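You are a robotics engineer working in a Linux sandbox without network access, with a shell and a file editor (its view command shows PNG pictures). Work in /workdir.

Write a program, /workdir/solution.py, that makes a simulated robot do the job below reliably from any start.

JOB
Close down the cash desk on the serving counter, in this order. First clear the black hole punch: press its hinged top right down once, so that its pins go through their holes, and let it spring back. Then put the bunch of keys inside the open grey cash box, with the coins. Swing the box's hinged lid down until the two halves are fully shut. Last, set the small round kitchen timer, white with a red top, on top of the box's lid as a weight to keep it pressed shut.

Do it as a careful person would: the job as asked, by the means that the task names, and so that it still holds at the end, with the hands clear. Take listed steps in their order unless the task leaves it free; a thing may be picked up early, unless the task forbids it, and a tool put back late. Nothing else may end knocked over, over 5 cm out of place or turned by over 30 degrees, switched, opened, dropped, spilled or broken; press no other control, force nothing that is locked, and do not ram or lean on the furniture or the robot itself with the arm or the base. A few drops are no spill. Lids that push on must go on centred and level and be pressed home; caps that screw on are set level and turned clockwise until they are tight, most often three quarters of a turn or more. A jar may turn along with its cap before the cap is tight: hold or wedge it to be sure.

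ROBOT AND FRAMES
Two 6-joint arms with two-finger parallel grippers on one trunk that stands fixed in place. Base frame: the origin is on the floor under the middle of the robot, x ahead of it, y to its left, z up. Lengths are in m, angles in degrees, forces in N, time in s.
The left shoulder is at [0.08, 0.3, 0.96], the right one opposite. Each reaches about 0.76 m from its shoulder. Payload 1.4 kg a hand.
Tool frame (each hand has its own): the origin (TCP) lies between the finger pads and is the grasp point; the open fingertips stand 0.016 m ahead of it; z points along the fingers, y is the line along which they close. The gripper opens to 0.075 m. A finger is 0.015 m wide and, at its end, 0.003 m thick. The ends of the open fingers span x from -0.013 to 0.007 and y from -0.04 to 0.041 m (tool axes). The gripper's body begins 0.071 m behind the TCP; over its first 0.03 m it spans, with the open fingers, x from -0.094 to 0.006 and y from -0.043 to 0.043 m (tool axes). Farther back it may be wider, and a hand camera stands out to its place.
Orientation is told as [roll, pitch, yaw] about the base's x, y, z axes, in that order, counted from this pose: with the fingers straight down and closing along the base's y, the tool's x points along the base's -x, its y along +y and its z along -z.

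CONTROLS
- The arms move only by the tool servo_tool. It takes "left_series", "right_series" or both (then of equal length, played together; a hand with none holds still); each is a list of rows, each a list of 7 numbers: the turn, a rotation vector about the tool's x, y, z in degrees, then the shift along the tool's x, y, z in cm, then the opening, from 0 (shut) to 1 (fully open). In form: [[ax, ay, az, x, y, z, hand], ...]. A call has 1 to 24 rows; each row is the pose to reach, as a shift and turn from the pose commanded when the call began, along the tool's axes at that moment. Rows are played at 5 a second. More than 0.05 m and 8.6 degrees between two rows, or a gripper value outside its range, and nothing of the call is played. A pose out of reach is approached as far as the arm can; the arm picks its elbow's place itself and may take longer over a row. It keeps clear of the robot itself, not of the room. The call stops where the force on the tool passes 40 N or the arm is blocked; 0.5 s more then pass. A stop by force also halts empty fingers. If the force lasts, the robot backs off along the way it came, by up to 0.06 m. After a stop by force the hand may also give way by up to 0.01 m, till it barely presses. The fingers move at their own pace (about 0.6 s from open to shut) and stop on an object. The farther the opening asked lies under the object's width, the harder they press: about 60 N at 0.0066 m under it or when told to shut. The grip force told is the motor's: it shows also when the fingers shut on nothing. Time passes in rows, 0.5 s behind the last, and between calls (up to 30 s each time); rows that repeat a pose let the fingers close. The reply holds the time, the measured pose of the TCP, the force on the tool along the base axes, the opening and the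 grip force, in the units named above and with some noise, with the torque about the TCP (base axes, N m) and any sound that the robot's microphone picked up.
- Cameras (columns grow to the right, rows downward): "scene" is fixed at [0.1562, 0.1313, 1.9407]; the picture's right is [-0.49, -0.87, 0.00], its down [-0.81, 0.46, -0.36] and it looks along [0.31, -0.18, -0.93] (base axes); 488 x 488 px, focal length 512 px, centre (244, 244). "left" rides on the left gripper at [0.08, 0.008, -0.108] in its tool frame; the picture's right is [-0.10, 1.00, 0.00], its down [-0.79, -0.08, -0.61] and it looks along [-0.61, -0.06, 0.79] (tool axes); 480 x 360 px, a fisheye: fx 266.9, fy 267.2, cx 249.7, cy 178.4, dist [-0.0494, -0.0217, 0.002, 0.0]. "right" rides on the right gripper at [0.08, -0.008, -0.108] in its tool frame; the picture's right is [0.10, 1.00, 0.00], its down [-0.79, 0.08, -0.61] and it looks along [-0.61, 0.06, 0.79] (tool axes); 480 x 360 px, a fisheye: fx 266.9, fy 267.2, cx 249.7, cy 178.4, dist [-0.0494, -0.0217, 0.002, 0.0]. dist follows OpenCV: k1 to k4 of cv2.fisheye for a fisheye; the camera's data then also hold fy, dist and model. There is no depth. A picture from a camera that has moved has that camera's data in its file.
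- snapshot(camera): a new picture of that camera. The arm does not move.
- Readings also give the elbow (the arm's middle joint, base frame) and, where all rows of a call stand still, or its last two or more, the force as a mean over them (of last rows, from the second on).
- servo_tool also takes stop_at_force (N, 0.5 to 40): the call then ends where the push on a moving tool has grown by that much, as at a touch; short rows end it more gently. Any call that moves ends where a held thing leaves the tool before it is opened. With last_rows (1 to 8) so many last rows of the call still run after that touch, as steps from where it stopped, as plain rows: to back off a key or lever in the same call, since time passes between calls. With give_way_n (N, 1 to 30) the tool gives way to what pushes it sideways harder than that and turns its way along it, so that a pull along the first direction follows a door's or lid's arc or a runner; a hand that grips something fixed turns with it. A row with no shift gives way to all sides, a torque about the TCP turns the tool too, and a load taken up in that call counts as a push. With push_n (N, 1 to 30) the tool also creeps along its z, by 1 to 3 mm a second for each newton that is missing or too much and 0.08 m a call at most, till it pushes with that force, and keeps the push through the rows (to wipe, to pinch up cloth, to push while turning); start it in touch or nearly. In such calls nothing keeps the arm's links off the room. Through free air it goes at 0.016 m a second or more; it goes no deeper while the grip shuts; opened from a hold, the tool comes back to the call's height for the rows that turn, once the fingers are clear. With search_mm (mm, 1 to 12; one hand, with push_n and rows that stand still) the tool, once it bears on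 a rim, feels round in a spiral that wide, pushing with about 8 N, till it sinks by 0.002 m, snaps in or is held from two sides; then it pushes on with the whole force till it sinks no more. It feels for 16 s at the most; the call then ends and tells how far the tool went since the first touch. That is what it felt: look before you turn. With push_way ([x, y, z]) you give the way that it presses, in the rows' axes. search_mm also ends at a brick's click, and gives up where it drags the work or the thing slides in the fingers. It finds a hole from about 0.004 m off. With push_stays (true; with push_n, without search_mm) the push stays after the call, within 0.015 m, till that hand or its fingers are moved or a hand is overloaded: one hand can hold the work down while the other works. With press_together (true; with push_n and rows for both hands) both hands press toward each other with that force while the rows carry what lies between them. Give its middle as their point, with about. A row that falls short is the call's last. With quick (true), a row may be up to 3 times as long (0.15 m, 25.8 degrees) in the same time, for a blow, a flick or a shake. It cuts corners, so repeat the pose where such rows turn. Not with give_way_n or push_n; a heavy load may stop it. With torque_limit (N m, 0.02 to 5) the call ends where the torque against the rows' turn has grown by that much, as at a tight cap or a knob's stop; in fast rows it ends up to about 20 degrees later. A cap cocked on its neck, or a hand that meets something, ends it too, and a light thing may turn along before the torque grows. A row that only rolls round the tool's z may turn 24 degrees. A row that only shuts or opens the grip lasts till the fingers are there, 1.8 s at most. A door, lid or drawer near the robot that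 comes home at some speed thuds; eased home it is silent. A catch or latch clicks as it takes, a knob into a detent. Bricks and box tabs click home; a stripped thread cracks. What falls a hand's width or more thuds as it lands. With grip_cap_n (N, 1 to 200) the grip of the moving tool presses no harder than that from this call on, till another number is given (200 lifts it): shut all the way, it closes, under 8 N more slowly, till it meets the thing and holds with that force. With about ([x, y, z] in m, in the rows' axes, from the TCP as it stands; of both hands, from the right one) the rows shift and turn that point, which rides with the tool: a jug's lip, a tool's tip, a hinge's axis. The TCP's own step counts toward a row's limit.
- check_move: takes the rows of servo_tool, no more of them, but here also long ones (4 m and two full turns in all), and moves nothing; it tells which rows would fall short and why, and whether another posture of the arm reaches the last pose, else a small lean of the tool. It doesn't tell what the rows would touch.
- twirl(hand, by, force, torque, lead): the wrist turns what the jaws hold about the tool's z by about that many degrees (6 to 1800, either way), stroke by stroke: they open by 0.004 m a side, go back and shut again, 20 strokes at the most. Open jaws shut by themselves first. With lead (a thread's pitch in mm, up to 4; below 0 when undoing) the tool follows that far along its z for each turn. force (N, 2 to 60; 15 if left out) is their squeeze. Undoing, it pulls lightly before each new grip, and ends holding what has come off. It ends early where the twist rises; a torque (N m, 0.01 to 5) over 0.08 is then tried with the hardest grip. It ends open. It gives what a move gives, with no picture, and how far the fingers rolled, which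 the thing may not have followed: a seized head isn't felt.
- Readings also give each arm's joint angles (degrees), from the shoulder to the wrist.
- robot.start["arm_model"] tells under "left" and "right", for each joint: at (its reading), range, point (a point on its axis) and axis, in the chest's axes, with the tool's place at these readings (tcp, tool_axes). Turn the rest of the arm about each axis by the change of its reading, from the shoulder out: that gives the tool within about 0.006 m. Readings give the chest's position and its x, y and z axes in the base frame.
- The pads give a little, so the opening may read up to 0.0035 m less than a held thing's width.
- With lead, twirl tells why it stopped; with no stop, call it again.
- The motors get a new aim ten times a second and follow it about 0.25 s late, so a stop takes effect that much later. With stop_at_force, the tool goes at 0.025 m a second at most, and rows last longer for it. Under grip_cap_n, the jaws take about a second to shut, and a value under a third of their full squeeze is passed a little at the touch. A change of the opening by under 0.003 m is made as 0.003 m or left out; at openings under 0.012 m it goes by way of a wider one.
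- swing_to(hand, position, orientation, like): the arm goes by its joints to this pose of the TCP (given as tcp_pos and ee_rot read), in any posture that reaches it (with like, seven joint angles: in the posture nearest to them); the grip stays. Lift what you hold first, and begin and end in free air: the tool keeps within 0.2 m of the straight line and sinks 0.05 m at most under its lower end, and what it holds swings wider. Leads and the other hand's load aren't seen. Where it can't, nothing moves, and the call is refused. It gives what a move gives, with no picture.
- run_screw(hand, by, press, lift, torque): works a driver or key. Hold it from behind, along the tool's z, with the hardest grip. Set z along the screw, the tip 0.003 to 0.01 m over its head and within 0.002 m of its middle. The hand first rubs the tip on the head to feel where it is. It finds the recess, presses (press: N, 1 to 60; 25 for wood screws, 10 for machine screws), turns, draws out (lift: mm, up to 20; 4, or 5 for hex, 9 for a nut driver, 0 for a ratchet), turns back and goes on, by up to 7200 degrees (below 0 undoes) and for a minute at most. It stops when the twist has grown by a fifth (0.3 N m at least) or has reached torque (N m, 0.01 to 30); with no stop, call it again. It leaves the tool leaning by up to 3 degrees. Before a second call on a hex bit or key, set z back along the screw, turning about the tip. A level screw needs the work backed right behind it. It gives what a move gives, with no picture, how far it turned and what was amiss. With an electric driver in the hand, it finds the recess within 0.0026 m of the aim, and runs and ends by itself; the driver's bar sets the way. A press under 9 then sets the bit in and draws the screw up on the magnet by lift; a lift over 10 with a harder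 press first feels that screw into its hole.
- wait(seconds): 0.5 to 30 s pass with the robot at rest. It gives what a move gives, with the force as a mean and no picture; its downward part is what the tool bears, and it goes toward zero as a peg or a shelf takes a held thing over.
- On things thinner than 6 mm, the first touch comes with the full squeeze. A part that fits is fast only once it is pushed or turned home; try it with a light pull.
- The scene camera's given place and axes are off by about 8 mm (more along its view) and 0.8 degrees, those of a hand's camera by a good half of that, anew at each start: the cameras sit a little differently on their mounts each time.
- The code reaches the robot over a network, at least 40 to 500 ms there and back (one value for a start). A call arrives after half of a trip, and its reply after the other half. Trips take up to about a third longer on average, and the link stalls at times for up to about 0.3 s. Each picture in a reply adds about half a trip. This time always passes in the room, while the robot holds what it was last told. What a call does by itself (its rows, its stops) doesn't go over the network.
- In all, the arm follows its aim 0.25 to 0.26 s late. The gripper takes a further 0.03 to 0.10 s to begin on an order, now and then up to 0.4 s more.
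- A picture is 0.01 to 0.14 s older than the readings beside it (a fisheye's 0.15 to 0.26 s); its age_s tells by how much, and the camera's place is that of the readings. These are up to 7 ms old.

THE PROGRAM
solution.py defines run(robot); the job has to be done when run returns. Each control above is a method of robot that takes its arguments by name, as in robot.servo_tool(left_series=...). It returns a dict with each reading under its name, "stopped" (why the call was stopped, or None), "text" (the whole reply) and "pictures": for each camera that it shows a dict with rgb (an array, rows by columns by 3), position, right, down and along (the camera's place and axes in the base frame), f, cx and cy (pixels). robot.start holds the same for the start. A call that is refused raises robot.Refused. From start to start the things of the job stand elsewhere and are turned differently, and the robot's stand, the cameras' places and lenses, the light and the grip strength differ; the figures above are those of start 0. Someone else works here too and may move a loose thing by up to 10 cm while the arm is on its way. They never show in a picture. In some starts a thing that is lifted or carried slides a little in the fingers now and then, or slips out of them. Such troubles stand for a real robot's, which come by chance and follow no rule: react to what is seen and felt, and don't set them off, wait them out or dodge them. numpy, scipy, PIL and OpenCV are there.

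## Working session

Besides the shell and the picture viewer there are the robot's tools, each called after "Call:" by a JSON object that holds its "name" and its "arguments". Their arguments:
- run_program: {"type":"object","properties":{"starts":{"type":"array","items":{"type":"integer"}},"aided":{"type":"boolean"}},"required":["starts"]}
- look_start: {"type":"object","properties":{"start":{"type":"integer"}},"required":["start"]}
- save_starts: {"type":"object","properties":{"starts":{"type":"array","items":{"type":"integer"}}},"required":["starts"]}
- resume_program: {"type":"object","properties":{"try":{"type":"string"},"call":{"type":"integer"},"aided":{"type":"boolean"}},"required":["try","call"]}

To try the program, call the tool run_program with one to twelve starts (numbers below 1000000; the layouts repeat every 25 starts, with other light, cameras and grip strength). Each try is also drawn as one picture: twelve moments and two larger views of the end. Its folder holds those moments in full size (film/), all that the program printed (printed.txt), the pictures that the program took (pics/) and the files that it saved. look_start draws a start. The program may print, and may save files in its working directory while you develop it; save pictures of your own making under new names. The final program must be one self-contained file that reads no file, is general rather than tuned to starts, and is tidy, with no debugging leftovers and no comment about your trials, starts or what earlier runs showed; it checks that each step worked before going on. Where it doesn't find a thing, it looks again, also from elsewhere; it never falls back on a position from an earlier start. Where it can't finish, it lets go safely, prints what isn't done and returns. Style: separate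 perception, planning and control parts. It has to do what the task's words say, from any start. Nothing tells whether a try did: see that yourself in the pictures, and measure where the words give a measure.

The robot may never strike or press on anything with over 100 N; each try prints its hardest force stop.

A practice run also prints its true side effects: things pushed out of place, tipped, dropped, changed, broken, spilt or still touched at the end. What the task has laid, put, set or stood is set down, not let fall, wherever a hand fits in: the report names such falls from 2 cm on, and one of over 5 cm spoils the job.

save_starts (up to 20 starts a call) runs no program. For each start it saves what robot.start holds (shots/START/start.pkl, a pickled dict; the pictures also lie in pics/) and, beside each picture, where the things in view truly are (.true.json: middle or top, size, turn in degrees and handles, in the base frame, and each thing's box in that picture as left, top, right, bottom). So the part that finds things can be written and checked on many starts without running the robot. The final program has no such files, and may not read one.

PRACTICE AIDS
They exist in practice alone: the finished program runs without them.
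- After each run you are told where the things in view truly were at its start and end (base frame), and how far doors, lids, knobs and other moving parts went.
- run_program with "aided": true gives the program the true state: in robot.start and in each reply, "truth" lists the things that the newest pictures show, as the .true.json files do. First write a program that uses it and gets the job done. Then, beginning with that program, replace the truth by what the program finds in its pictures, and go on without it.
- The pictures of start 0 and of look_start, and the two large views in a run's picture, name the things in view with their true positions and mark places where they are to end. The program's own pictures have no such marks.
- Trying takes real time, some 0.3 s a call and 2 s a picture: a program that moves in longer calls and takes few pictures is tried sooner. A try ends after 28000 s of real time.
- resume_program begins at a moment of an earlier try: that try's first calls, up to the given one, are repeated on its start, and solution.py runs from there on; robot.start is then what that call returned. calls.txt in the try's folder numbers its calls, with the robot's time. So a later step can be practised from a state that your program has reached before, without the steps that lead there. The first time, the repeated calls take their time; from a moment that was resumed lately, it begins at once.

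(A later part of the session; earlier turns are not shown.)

View /workdir/work/a.png

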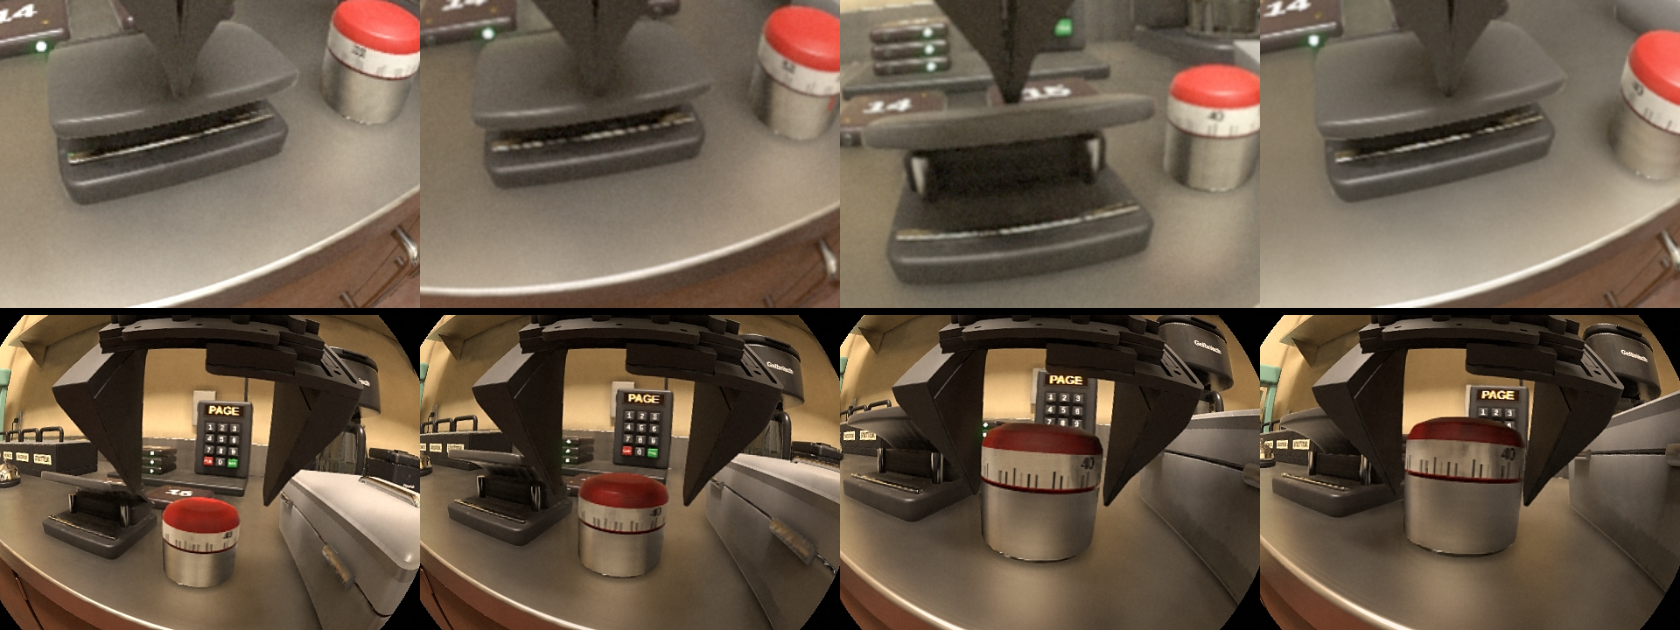

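```bash
cd /workdir; wc -l src/*.py work/*.py; cat work/build.sh; cat src/a_geometry.py src/b_shapes.py
```

```text
   173 src/a_geometry.py
   113 src/b_shapes.py
   129 src/c_vision.py
   204 src/d_find.py
   209 src/e_planning.py
    18 src/e_z_calibrate.py
   219 src/f_plans.py
   137 src/g_arm.py
   330 src/h_job.py
    27 work/an_err.py
    21 work/an_err2.py
    25 work/an_err3.py
    86 work/base.py
    38 work/bundle.py
    33 work/cal_box.py
    23 work/cal_box2.py
    28 work/cal_fing.py
    18 work/cal_keys.py
    30 work/cal_keys2.py
    30 work/cal_punch.py
    28 work/cal_timer.py
    29 work/cam.py
    30 work/debug.py
    44 work/dev.py
    34 work/e1.py
    37 work/e2.py
    18 work/e3.py
    26 work/e4.py
    17 work/hand1.py
    19 work/hand2.py
    12 work/mont.py
    38 work/ov.py
    23 work/sheet.py
    19 work/t_back.py
     9 work/t_k.py
     7 work/t_kin.py
    35 work/t_plan.py
    11 work/t_punch.py
    14 work/t_scene.py
     7 work/t_view.py
    21 work/x_keys.py
  2369 total
cd /workdir; cat src/*.py work/debug.py $1 > solution.py; python3 -c "import ast;ast.parse(open('solution.py').read())"; python3 -m pyflakes solution.py 2>/dev/null | head
"""Close down the cash desk: clear the punch, stow the keys, shut the box, weight its lid.

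The file has five parts: geometry, the shapes of things, perception, planning and control.
All lengths are in metres and all poses in the robot's base frame.
"""
from dataclasses import dataclass, replace

import cv2
import numpy as np
from scipy.optimize import least_squares
from scipy.spatial import ConvexHull
from scipy.spatial.transform import Rotation

# ======================================================================================
# Geometry
# ======================================================================================

UP = np.array([0.0, 0.0, 1.0])
FINGERS_DOWN = np.diag([-1.0, 1.0, -1.0])
RNG = np.random.default_rng(0)


def unit(v):
    return v / (np.linalg.norm(v, axis=-1, keepdims=True) + 1e-12)


def turn(axis, degrees):
    """Rotation matrices about the coordinate axis 0, 1 or 2."""
    angle = np.radians(np.asarray(degrees, float))
    i, j = (axis + 1) % 3, (axis + 2) % 3
    m = np.zeros(angle.shape + (3, 3))
    m[..., axis, axis] = 1.0
    m[..., i, i] = m[..., j, j] = np.cos(angle)
    m[..., j, i] = np.sin(angle)
    m[..., i, j] = -np.sin(angle)
    return m


def from_rotvec(degrees):
    return Rotation.from_rotvec(degrees, degrees=True).as_matrix()


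def to_rotvec(matrix):
    return Rotation.from_matrix(matrix).as_rotvec(degrees=True)


def pointing(azimuth, tilt, roll=0.0, lean=0.0):
    """Tool axes for fingers raised by `tilt` from straight down, toward `azimuth`."""
    return turn(2, azimuth) @ turn(0, lean) @ turn(1, -np.asarray(tilt)) @ turn(2, roll) @ FINGERS_DOWN


@dataclass
class Pose:
    """A place `p` and axes `R`; both may carry leading axes for a batch of poses."""
    p: np.ndarray
    R: np.ndarray

    def __getitem__(self, index):
        return Pose(self.p[index], self.R[index])

    def __matmul__(self, other):
        return Pose(self.at(other.p), self.R @ other.R)

    def at(self, point):
        """One local point, or one for each pose of the batch, in the outer frame."""
        return self.p + (self.R @ np.asarray(point, float)[..., None])[..., 0]

    def apply(self, points):
        """A list of local points in the outer frame, for each pose of the batch."""
        return self.p[..., None, :] + points @ np.swapaxes(self.R, -1, -2)

    def inverse(self):
        back = np.swapaxes(self.R, -1, -2)
        return Pose(-(back @ self.p[..., None])[..., 0], back)

    def shifted(self, shift):
        return Pose(self.p + shift, self.R)

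    def backed(self, distance):
        return self.shifted(-distance * self.R[..., 2])

    @property
    def yaw(self):
        return np.degrees(np.arctan2(self.R[..., 1, 0], self.R[..., 0, 0]))


def standing(x, y, z, yaw=0.0):
    return Pose(np.stack(np.broadcast_arrays(x, y, z), -1).astype(float), turn(2, yaw + 0.0 * np.asarray(x)))


def stack(poses, axis=0):
    return Pose(np.stack([q.p for q in poses], axis), np.stack([q.R for q in poses], axis))


def combinations(*choices):
    """Every combination of the choices, as one flat array for each of them."""
    return [part.ravel() for part in np.meshgrid(*choices, indexing="ij")]


def apart(a, b):
    """Distance and angle between two poses."""
    return np.linalg.norm(a.p - b.p), np.linalg.norm(to_rotvec(a.R.T @ b.R))


def upright(pose, level=None):
    return standing(*pose.p[:2], pose.p[2] if level is None else level, pose.yaw)


def between(a, b, step, turn_step):
    """Poses on the straight way from a (left out) to b."""
    swing = to_rotvec(a.R.T @ b.R)
    count = int(np.ceil(max(np.linalg.norm(b.p - a.p) / step, np.linalg.norm(swing) / turn_step, 1.0)))
    return [Pose(a.p + t * (b.p - a.p), a.R @ from_rotvec(t * swing)) for t in np.arange(1, count + 1) / count]


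def rounded_rectangle(half_x, half_y, radius, z, per_corner=4):
    """Corners of a level loop, counter-clockwise."""
    angle = np.radians(np.add.outer([0, 90, 180, 270], np.linspace(0, 90, per_corner))).ravel()
    sign = np.repeat([[1, 1], [-1, 1], [-1, -1], [1, -1]], per_corner, axis=0)
    xy = sign * [half_x - radius, half_y - radius] + radius * np.c_[np.cos(angle), np.sin(angle)]
    return np.c_[xy, np.full(len(xy), z)]


def circle(radius, z, count=32):
    angle = np.linspace(0, 2 * np.pi, count, endpoint=False)
    return np.c_[radius * np.cos(angle), radius * np.sin(angle), np.full(count, z)]


def cuboid(xs, ys, zs):
    return np.array([(x, y, z) for x in xs for y in ys for z in zs], float)


def sample_line(corners, spacing, closed=False):
    """Evenly spaced points along a polyline, and its direction at each of them."""
    corners = np.asarray(corners, float)
    if closed:
        corners = np.vstack([corners, corners[:1]])
    legs = np.diff(corners, axis=0)
    run = np.r_[0.0, np.cumsum(np.linalg.norm(legs, axis=1))]
    count = max(1, round(run[-1] / spacing))
    marks = (np.arange(count) + 0.5) * run[-1] / count
    leg = np.searchsorted(run, marks) - 1
    return corners[leg] + unit(legs[leg]) * (marks - run[leg])[:, None], unit(legs[leg])


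class Solid:
    """The convex hull of some points."""

    def __init__(self, *points):
        points = np.vstack(points)
        hull = ConvexHull(points)
        self.points = points[hull.vertices]
        self.planes = np.unique(hull.equations.round(6), axis=0)

    def moved(self, pose):
        return Solid(pose.apply(self.points))

    def outline(self, eye):
        """Corners of the silhouette as seen from `eye`, clockwise in a picture."""
        rays = self.points - eye
        ahead = unit(unit(rays).mean(0))
        right = unit(np.cross(ahead, np.eye(3)[np.argmin(np.abs(ahead))]))
        flat = np.c_[rays @ right, rays @ np.cross(ahead, right)] / np.maximum(rays @ ahead, 1e-4)[:, None]
        return self.points[ConvexHull(flat).vertices]

    def hides(self, points, eye, grow):
        """Which points the solid, grown by `grow`, hides from `eye`."""
        at_point = points @ self.planes[:, :3].T + self.planes[:, 3] - grow
        at_eye = eye @ self.planes[:, :3].T + self.planes[:, 3] - grow
        crossing = at_point / np.where(np.abs(at_point - at_eye) < 1e-9, 1e-9, at_point - at_eye)
        enters = np.where(at_point > 0, crossing, 0.0).max(1)
        leaves = np.where(at_eye > 0, crossing, 1.0).min(1)
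        return (enters < leaves) & ~((at_point > 0) & (at_eye > 0)).any(1)


# ======================================================================================
# Shapes of the hand and of the things
# ======================================================================================

COUNTER_Z = 0.88
FULL_OPENING = 0.075
TIP = np.array([0.0, 0.0, 0.0155])
CAMERA_IN_TOOL = np.array([0.08, 0.0, -0.108])

# Sections of a finger in the tool frame: z, far x, near x, thickness at the near and far edge.
FINGER_SECTIONS = ((0.015, -0.0055, 0.007, 0.0018, 0.0018), (-0.014, -0.027, 0.007, 0.007, 0.004),
                   (-0.046, -0.047, 0.007, 0.020, 0.016), (-0.066, -0.088, 0.007, 0.0235, 0.0235))
PALM = Solid(cuboid((-0.094, 0.006), (-0.044, 0.044), (-0.101, -0.071)))
FINGER_RACK = Solid(cuboid((-0.02, 0.006), (-0.04, 0.04), (-0.071, -0.061)))


def finger_corners(side, width):
    """Corners of each section: far inner, near inner, near outer, far outer."""
    corners = [[(far, 0, z), (near, 0, z), (near, thick_near, z), (far, thick_far, z)]
               for z, far, near, thick_near, thick_far in FINGER_SECTIONS]
    return (np.array(corners) + [0, width / 2, 0]) * [1, side, 1]


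def hand_solids(width):
    fingers = [finger_corners(side, width) for side in (1, -1)]
    return [Solid(a, b) for finger in fingers for a, b in zip(finger, finger[1:])] + [PALM, FINGER_RACK]


def finger_edges(width):
    """The fingers' silhouette as their own camera sees it."""
    lines = [sample_line(np.vstack([c[2::-1, 0], c[:3, 2]]), 0.002)
             for c in (finger_corners(side, width) for side in (1, -1))]
    return [np.vstack(part) for part in zip(*lines)]


# The box's frame: x along the hinge, y from the front to the hinge, origin under its middle.
BOX_HALF = np.array([0.125, 0.084])
BOX_RIM_Z = 0.053
BOX_FLOOR_Z = 0.004
COIN_TOP_Z = 0.006
HINGE = np.array([0.0, 0.086, 0.054])
LID_THICK = 0.0305
LID_TOP_Z = HINGE[2] + LID_THICK
LID_OPEN = 105.0
HANDLE_HALF = np.array([0.055, 0.005])
BOX_RIM = rounded_rectangle(*BOX_HALF, 0.011, BOX_RIM_Z)
BOX_BASE = Solid(BOX_RIM, rounded_rectangle(0.119, 0.0765, 0.011, 0.001))
LID_RIM = rounded_rectangle(*BOX_HALF, 0.011, 0.0)
LID_SHOULDER = rounded_rectangle(0.1228, 0.0812, 0.011, 0.0237)
LID = Solid(LID_RIM, LID_SHOULDER, rounded_rectangle(0.111, 0.070, 0.011, LID_THICK))
HANDLE = Solid(cuboid((-0.045, 0.045), (-0.002, 0.002), (LID_THICK + 0.005, LID_THICK + 0.009)))


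def lid_pose(angle):
    """The lid's frame in the box's frame; its origin is the middle of the lid's rim."""
    axes = turn(0, -np.asarray(angle, float))
    return Pose(HINGE - axes @ (HINGE * [1, 1, 0]), axes)


def box_parts(angle):
    """The solids of the box with its lid at this angle, and its sharp rims."""
    lid = lid_pose(angle)
    return [BOX_BASE, LID.moved(lid), HANDLE.moved(lid)], [BOX_RIM, lid.apply(LID_RIM), lid.apply(LID_SHOULDER)]


# The punch's frame: x from the lever's raised end to its hinge.
PUNCH_PIVOT = np.array([0.029, 0.0, 0.034])
PUNCH_BUTTON = np.array([-0.036, 0.0, 0.0722])
PUNCH_LIP = np.array([[-0.045, 0.045, 0.0613], [-0.045, -0.045, 0.0613]])
PUNCH_STROKE = 16.0
PUNCH_BASE = Solid(*(rounded_rectangle(0.0525, 0.0575, 0.011, z) for z in (0.0, 0.011)))
PUNCH_FRAME = Solid(cuboid((0.0, 0.04), (-0.0486, 0.0486), (0.007, 0.04)))
PUNCH_LEVER = Solid([(x, side * y, z) for side in (1, -1) for x, y, z in (
    (-0.044, 0.051, 0.074), (-0.048, 0.049, 0.070), (-0.045, 0.053, 0.0613), (-0.025, 0.051, 0.0703),
    (0.0, 0.051, 0.0607), (0.02, 0.051, 0.049), (0.0377, 0.053, 0.035), (0.0377, 0.053, 0.03))])


def lever_pose(angle):
    axes = turn(1, -np.asarray(angle, float))
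    return Pose(PUNCH_PIVOT - axes @ PUNCH_PIVOT, axes)


def punch_parts(angle=0.0):
    return [PUNCH_BASE, PUNCH_FRAME, PUNCH_LEVER.moved(lever_pose(angle))], []


TIMER_RADIUS = 0.031
TIMER_HEIGHT = 0.061
TIMER_CAP = Solid(circle(0.0304, 0.0485), circle(0.0279, 0.0564), circle(0.019, TIMER_HEIGHT))
TIMER = Solid(TIMER_CAP.points, circle(TIMER_RADIUS, 0.0))

# The keys' frame: x from the ring along the middle key; the blue head lies lowest, toward -y.
KEY_RING = np.array([-0.021, 0.0, 0.0])
KEY_HEADS = np.array([-0.003, 0.0, 0.0])
KEY_HEADS_WIDTH = 0.05
KEY_THICK = 0.0066
KEY_OUTLINE = np.vstack([circle(0.036, z, 12) for z in (0.0, KEY_THICK)])
KEY_BLUE = np.array([[-0.006, -0.018, 0.002], [-0.0105, -0.015, 0.002], [-0.0015, -0.014, 0.002]])
KEYS_TURNED_OVER = Pose(KEY_THICK * UP, turn(0, 180))


def key_edges(turned_over=False):
    """Edges of the ring and the three keys as they show from above."""
    blade = [(0.029, 0.004), (0.053, 0.004), (0.057, 0.0), (0.053, -0.004), (0.029, -0.004)]
    half_head = np.array([(0.009, -0.0109), (0.026, -0.0109), (0.0282, -0.009), (0.0282, -0.002)])
    top_head = rounded_rectangle(0.0106, 0.0109, 0.003, 0.0)[list(range(16)) + [0], :2] + [0.0176, 0.0]
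    lines = [sample_line(circle(0.0129, 0.0037)[8:26] + KEY_RING, 0.003)]
    for angle, z, head in ((32, KEY_THICK, top_head), (0, 0.0044, half_head - 0.0005), (-32, 0.0024, half_head)):
        for flat in (blade, head):
            lines.append(sample_line(Pose(KEY_RING, turn(2, angle)).apply(np.c_[flat, np.full(len(flat), z)]), 0.003))
    return [np.vstack(part) for part in zip(*lines)]
```

```bash
cd /workdir; cat src/c_vision.py src/d_find.py
```

```text
# ======================================================================================
# Perception
# ======================================================================================

class View:
    """A picture with its camera."""

    def __init__(self, picture):
        self.rgb = picture["rgb"]
        u, _, v = np.linalg.svd(np.array([picture["right"], picture["down"], picture["along"]], float).T)
        self.pose = Pose(np.array(picture["position"], float), u @ v)
        self.focal = np.array([picture["f"], picture.get("fy", picture["f"])])
        self.centre = np.array([picture["cx"], picture["cy"]]) - 0.5
        self.lens = np.array(picture["dist"]) if picture.get("model") == "fisheye" else None
        rows, cols = np.indices(self.rgb.shape[:2])
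        self.blind = (self.lens is not None) & (np.hypot(cols - self.centre[0], rows - self.centre[1]) > self.focal[0])

    def _stretch(self, angle):
        k, s = self.lens, angle * angle
        return 1 + s * (k[0] + s * (k[1] + s * (k[2] + s * k[3])))

    def project(self, points):
        v = (points - self.pose.p) @ self.pose.R
        if self.lens is None:
            return v[..., :2] / np.maximum(v[..., 2:], 1e-3) * self.focal + self.centre
        off = np.hypot(v[..., 0], v[..., 1]) + 1e-12
        angle = np.minimum(np.arctan2(off, v[..., 2]), 1.5)
        return v[..., :2] * (angle * self._stretch(angle) / off)[..., None] * self.focal + self.centre

    def rays(self, pixels):
        flat = (np.asarray(pixels, float) - self.centre) / self.focal
        if self.lens is None:
            return unit(np.concatenate([flat, np.ones_like(flat[..., :1])], -1)) @ self.pose.R.T
        angle = radius = np.linalg.norm(flat, axis=-1, keepdims=True)
        for _ in range(10):
            angle = np.minimum(radius / self._stretch(angle), 1.5)
        return np.concatenate([unit(flat) * np.sin(angle), np.cos(angle)], -1) @ self.pose.R.T

    def on_level(self, pixels, z):
        rays = self.rays(pixels)
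        return self.pose.p + rays * (z - self.pose.p[2]) / np.minimum(rays[..., 2:], -1e-3)

    def sample(self, image, points, outside=0):
        """The image's values at a two-dimensional array of points."""
        pixels = self.project(points).astype(np.float32)
        return cv2.remap(image, pixels, None, cv2.INTER_LINEAR, borderValue=outside)

    def sees(self, points):
        return self.sample(self.blind.astype(np.float32), points[None], 1)[0] < 0.01

    def cover(self, solids, pad):
        """Mark what lies behind these solids as not seen."""
        mask = np.zeros(self.blind.shape, np.uint8)
        for solid in solids:
            border = self.project(sample_line(solid.outline(self.pose.p), 0.003, closed=True)[0])
            cv2.fillPoly(mask, [border.round().astype(np.int32)], 1)
        self.blind |= cv2.dilate(mask, cv2.getStructuringElement(cv2.MORPH_ELLIPSE, (2 * pad + 1,) * 2)) > 0

    def cover_balls(self, centres, radii):
        corners = unit(RNG.normal(size=(60, 3)))
        self.cover([Solid(centre + radius * corners) for centre, radius in zip(centres, radii)], 2)

    def log_colours(self):
        return np.log(cv2.GaussianBlur(self.rgb.astype(np.float32), (0, 0), 0.8) + 25.0)


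class EdgeMap:
    """How well each pixel passes for an edge of each direction, at several blurs.

    With `signed`, only edges count where the image falls toward the outside of a shape.
    """
    BINS = 24
    BLURS = (8.0, 4.0, 2.0, 1.0)

    def __init__(self, view, image, typical, signed=False):
        self.view = view
        image = np.atleast_3d(image)
        gx, gy = (np.atleast_3d(cv2.Scharr(image, cv2.CV_32F, *d, scale=1 / 32)) for d in ((1, 0), (0, 1)))
        xx, xy, yy = (gx * gx).mean(2), (gx * gy).mean(2), (gy * gy).mean(2)
        size = np.sqrt(xx + yy)
        if signed:
            facing = np.arctan2(-gy.mean(2), -gx.mean(2))
        else:
            facing = 0.5 * np.arctan2(2 * xy, xx - yy)
        rows, cols = np.indices(size.shape, dtype=np.float32)
        dx, dy = 1.5 * np.cos(facing), 1.5 * np.sin(facing)
        beside = np.maximum(*(cv2.remap(size, cols + s * dx, rows + s * dy, cv2.INTER_LINEAR) for s in (1, -1)))
        crest = np.clip((size - beside) / (0.15 * size + 1e-6) + 0.5, 0, 1)
        strength = crest * size ** 2 / (size ** 2 + typical ** 2) * ~view.blind
        layers = []
        for k in range(self.BINS if signed else self.BINS // 2):
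            agree = np.cos(facing - np.float32(2 * np.pi * k / self.BINS))
            layers.append(strength * (np.maximum(agree, 0) if signed else agree) ** 16)
        self.height, self.count = size.shape[0], len(layers)
        self.maps = {blur: np.vstack([cv2.GaussianBlur(layer, (0, 0), blur) for layer in layers]) * (0.6 + blur)
                     for blur in self.BLURS}

    def response(self, poses, points, directions, blur=1.0):
        """The edge response at each model point, for each pose of a batch."""
        pixels = self.view.project(poses.apply(points))
        way = self.view.project(poses.apply(points + 0.001 * directions)) - pixels
        layer = np.round(np.arctan2(-way[..., 0], way[..., 1]) * self.BINS / (2 * np.pi)) % self.count
        inside = (pixels[..., 1] > 0) & (pixels[..., 1] < self.height - 1)
        pixels[..., 1] += layer * self.height
        return inside * cv2.remap(self.maps[blur], pixels.astype(np.float32), None, cv2.INTER_LINEAR)


def search(score, spread, blurs=EdgeMap.BLURS, count=500, prior=0.003):
    """The small correction that maximises score(batch, blur), by the cross-entropy method."""
    spread = np.asarray(spread, float)
    mean, shape = np.zeros(len(spread)), np.eye(len(spread))
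    best = mean
    for blur in np.repeat(blurs, 4):
        batch = np.vstack([best, RNG.multivariate_normal(mean, shape, count)])
        value = score(batch * spread, blur) - prior * (batch ** 2).sum(1)
        elite = batch[np.argsort(-value)[:count // 12]]
        best, mean = elite[0], elite.mean(0)
        shape = 1.6 * np.cov(elite.T) + 0.1 * shape
    return best * spread


def visible_edges(solids, creases, eye, spacing):
    """Points and directions along the outlines of the solids and along sharp creases."""
    loops = [solid.outline(eye) for solid in solids] + list(creases)
    points, directions = (np.vstack(part) for part in zip(*(sample_line(c, spacing, True) for c in loops)))
    seen = ~np.any([solid.hides(points, eye, -0.0012) for solid in solids], axis=0)
    return points[seen], directions[seen]


@dataclass
class Sighting:
    """Where a thing was seen, how well its edges matched (0 to 1) and which share of them was in view."""
    pose: Pose
    match: float = 0.0
    share: float = 0.0

    @property
    def merit(self):
        return self.match * min(1.0, self.share / 0.6) ** 0.5


def fit(edges, model, guess, spread, pivot=None, blurs=EdgeMap.BLURS, count=500, bonus=None):
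    """Move the model (points, directions) from `guess` onto the picture's edges.

    `spread` tells how far: turns about `pivot` (degrees), shifts along x and y, and along the line of sight.
    """
    pivot = guess.p if pivot is None else pivot
    ways = np.array([[1, 0, 0], [0, 1, 0], unit(edges.view.pose.p - guess.p)])

    def nudged(change):
        axes = from_rotvec(change[..., :3])
        return Pose(pivot + change[..., 3:] @ ways + axes @ (guess.p - pivot), axes @ guess.R)

    def score(change, blur):
        poses = nudged(change)
        return edges.response(poses, *model, blur).mean(1) + (bonus(poses) if bonus else 0.0)

    return judge(edges, model, nudged(search(score, spread, blurs, count)))


def judge(edges, model, pose):
    seen = edges.view.sees(pose.apply(model[0]))
    response = edges.response(pose[None], *model)[0]
    return Sighting(pose, response[seen].sum() / max(seen.sum(), 1), seen.mean())


def seen_from(view, parts, pose, spacing):
    return visible_edges(*parts, pose.inverse().at(view.pose.p), spacing)


def colour_edges(view):
    return EdgeMap(view, view.log_colours(), 0.03)


def work_area(step):
    """A grid over the part of the counter that the arms can reach."""
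    x, y = np.meshgrid(np.arange(0.34, 0.78, step), np.arange(-0.7, 0.6, step), indexing="ij")
    return np.stack([x, y, np.full(x.shape, COUNTER_Z)], -1)


def peaks(points, values, spacing, count):
    """Indices of the highest values whose points lie at least `spacing` from each other."""
    chosen, values = [], np.array(values, float)
    while len(chosen) < count and np.isfinite(values.max()):
        chosen.append(values.argmax())
        values[np.linalg.norm(points - points[chosen[-1]], axis=-1) < spacing] = -np.inf
    return chosen


def sweep(edges, model, places, yaws, blur, count, spacing):
    """The best few upright poses of a model among all these places and turns."""
    scores = np.array([edges.response(standing(*places.T, yaw), *model, blur).mean(1) for yaw in yaws])
    return [standing(*places[i], yaws[scores[:, i].argmax()]) for i in peaks(places, scores.max(0), spacing, count)]


def flat_spread(shift, yaw):
    return [0.01, 0.01, yaw, shift, shift, 1e-5]


def find_box(view, edges, before=None):
    """Search a view from above for the box; gives its sighting and the lid's angle.

    A box that has been seen `before` may have had its lid moved since.
    """
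    places = work_area(0.008).reshape(-1, 3)
    places = places[view.sees(places)]
    kinds = [(BOX_RIM, (LID_OPEN,))]
    if before is not None:
        kinds = [(BOX_RIM, (LID_OPEN, 95.0, 85.0, 75.0)), (lid_pose(0.0).apply(LID_RIM + 0.024 * UP), (0.0,))]
    found = []
    for top, angles in kinds:
        guesses = sweep(edges, sample_line(top, 0.025, True), places, np.arange(0, 180, 4.0), 2.0, 10, 0.025)
        guesses += [guess @ standing(0, 0, 0, 180) for guess in guesses]
        if before is not None:
            guesses = [guess for guess in guesses if apart(guess, before)[1] < 90] + [upright(before, COUNTER_Z)]
        for guess in guesses:
            for angle in angles:
                model = seen_from(view, box_parts(angle), guess, 0.012)
                found.append((fit(edges, model, guess, flat_spread(0.005, 2.0), blurs=(2.0, 1.0), count=150), angle))
    best, angle = max(found, key=lambda f: f[0].merit)
    model = seen_from(view, box_parts(angle), best.pose, 0.006)
    return fit(edges, model, best.pose, [0.3, 0.3, 1.0, 0.005, 0.005, 0.01], blurs=(2.0, 1.0)), angle


def track_box(view, edges, guess, angle, spread, pivot=None, starts=1):
    """Fit the box near where it is believed to be."""
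    rough = max((fit(edges, seen_from(view, box_parts(angle), guess, 0.008), guess, spread, pivot) for _ in range(starts)),
                key=lambda s: s.match * s.share)
    model = seen_from(view, box_parts(angle), rough.pose, 0.006)
    return fit(edges, model, rough.pose, np.minimum(spread, [1, 1, 1, 0.003, 0.003, 0.003]), pivot, (2.0, 1.0, 1.0))


def dark_edges(view):
    return EdgeMap(view, -view.log_colours().mean(2), 0.06, signed=True)


def track_punch(view, guess):
    """Fit the punch near where it is believed to be, by its dark base and the dark gap under its raised lever."""
    edges = dark_edges(view)
    sighting = Sighting(guess)
    for spread, blurs in (([0.3, 0.3, 4.0, 0.008, 0.008, 0.002], EdgeMap.BLURS), ([0.5, 0.5, 2.0, 0.003, 0.003, 0.003], (2.0, 1.0))):
        outline = seen_from(view, punch_parts(), sighting.pose, 0.003)
        low = outline[0][:, 2] < 0.012
        model = [np.vstack([part[low], lip]) for part, lip in zip(outline, sample_line(PUNCH_LIP, 0.003))]
        sighting = fit(edges, model, sighting.pose, spread, blurs=blurs)
    return sighting


def find_punch(view):
    """Search a view from above for the punch: dark all round its outline, and plain on top."""
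    colours = view.log_colours()
    dark = dark_edges(view)
    places = work_area(0.008).reshape(-1, 3)
    places = places[view.sees(places)]
    foot = sample_line(rounded_rectangle(0.0525, 0.0575, 0.011, 0.02)[::-1], 0.015, True)
    top = PUNCH_PIVOT + np.array([(x, y, 0.008 - 0.45 * x) for x in np.linspace(-0.06, -0.01, 9)
                                  for y in np.linspace(-0.04, 0.04, 11)])
    found = []
    for pose in sweep(dark, foot, places, np.arange(-45, 45, 9.0), 4.0, 8, 0.06):
        model = seen_from(view, punch_parts(), pose, 0.005)
        sighting = fit(dark, model, pose, flat_spread(0.008, 6.0), blurs=(4.0, 2.0, 1.0), count=200)
        surface = view.sample(colours, sighting.pose.apply(top)[None])[0]
        mottled = np.diff(np.percentile(surface.mean(1), [10, 90]))[0]
        tinted = np.median(surface[:, 0] - 2 * surface[:, 1] + surface[:, 2])
        found.append(replace(sighting, match=sighting.match - 0.5 * max(mottled - 0.3, 0) - 2 * max(tinted - 0.06, 0)))
    return max(found, key=lambda s: s.merit)


def redness(view):
    colours = view.log_colours()
    return colours[..., 0] - np.maximum(colours[..., 1], colours[..., 2]) - np.abs(colours[..., 1] - colours[..., 2])


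def find_timer(view, level, depth_spread=1e-5):
    """Search for the timer's red cap, the timer standing at height `level`."""
    red = redness(view)
    edges = EdgeMap(view, red, 0.05, signed=True)
    mask = (red > 0.42) & (view.rgb[..., 0] > 60) & ~view.blind
    _, _, stats, centres = cv2.connectedComponentsWithStats(mask.astype(np.uint8))
    disc = np.vstack([circle(r, 0.057, 12) for r in (0.008, 0.016, 0.024)])
    found = [Sighting(standing(0, 0, level))]
    for index in 1 + np.argsort(-stats[1:, cv2.CC_STAT_AREA])[:8]:
        guess = standing(*view.on_level(centres[index], level + 0.055)[:2], level)
        if stats[index, cv2.CC_STAT_AREA] < 40 or not (0.3 < guess.p[0] < 0.85 and abs(guess.p[1]) < 0.75):
            continue
        model = seen_from(view, ([TIMER_CAP], []), guess, 0.003)
        sighting = fit(edges, model, guess, [0.01, 0.01, 0.01, 0.012, 0.012, depth_spread], count=300)
        inside = sighting.pose.apply(disc)
        inside = inside[view.sees(inside)]
        filled = np.mean(view.sample(red, inside[None]) > 0.15) if len(inside) else 0.0
        found.append(replace(sighting, match=sighting.match * filled))
    return max(found, key=lambda s: s.merit)


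def find_keys(view, edges, level, depth_spread=1e-5, near=None):
    """Search for the keys at height `level`: a small blue patch with three blades beside it."""
    colours = view.log_colours()
    blue = colours[..., 2] - 0.5 * (colours[..., 0] + colours[..., 1])
    grid = work_area(0.002) * [1, 1, 0] + level * UP
    plan = view.sample(blue, grid)
    plan = cv2.GaussianBlur(plan, (0, 0), 1.5) - cv2.medianBlur(np.uint8(np.clip(plan * 200 + 128, 0, 255)), 21) / 200 + 0.64
    plan[view.sample(view.blind.astype(np.float32), grid, 1) > 0] = -np.inf
    if near is not None:
        plan[np.linalg.norm(grid[..., :2] - near[0][:2], axis=-1) > near[1]] = -np.inf
    model = key_edges()
    beside = sample_line(circle(0.052, 0.0), 0.008, True)[0]
    found = [Sighting(standing(0, 0, level))]
    for index in peaks(grid.reshape(-1, 3), plan.ravel(), 0.03, 6):
        spot = grid.reshape(-1, 3)[index]

        def blueness(poses):
            around = np.median(view.sample(blue, spot + beside[None]))
            return np.clip(view.sample(blue, poses.apply(KEY_BLUE)).mean(1) - around, 0, 0.3)

        yaws = np.arange(0, 360, 6.0)
        poses = Pose(spot - turn(2, yaws) @ KEY_BLUE.mean(0), turn(2, yaws))
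        blurs = (4.0, 2.0, 1.0) if np.linalg.norm(spot - view.pose.p) < 0.001 * view.focal[0] else (2.0, 1.0, 1.0)
        rough = edges.response(poses, *model, blurs[0]).mean(1)
        for i in peaks(poses.R[:, 0], rough, 0.3, 3):
            sighting = fit(edges, model, poses[i], [0.01, 0.01, 6.0, 0.003, 0.003, depth_spread],
                           blurs=blurs, count=250, bonus=blueness)
            crossed = judge(edges, (model[0], np.cross(model[1], UP)), sighting.pose).match
            found.append(replace(sighting, match=sighting.match - crossed + 0.5 * blueness(sighting.pose[None])[0]))
    return max(found, key=lambda s: s.merit)


def find_mount(view, tool, width):
    """Where the hand's camera truly sits in the tool frame, from how it sees its fingers."""
    spread = [0.2, 0.2, 0.2, 0.004, 0.004, 0.004]
    sighting = fit(colour_edges(view), finger_edges(width), tool, spread, count=800)
    return (sighting.pose if sighting.match > 0.25 else tool).inverse() @ view.pose
```

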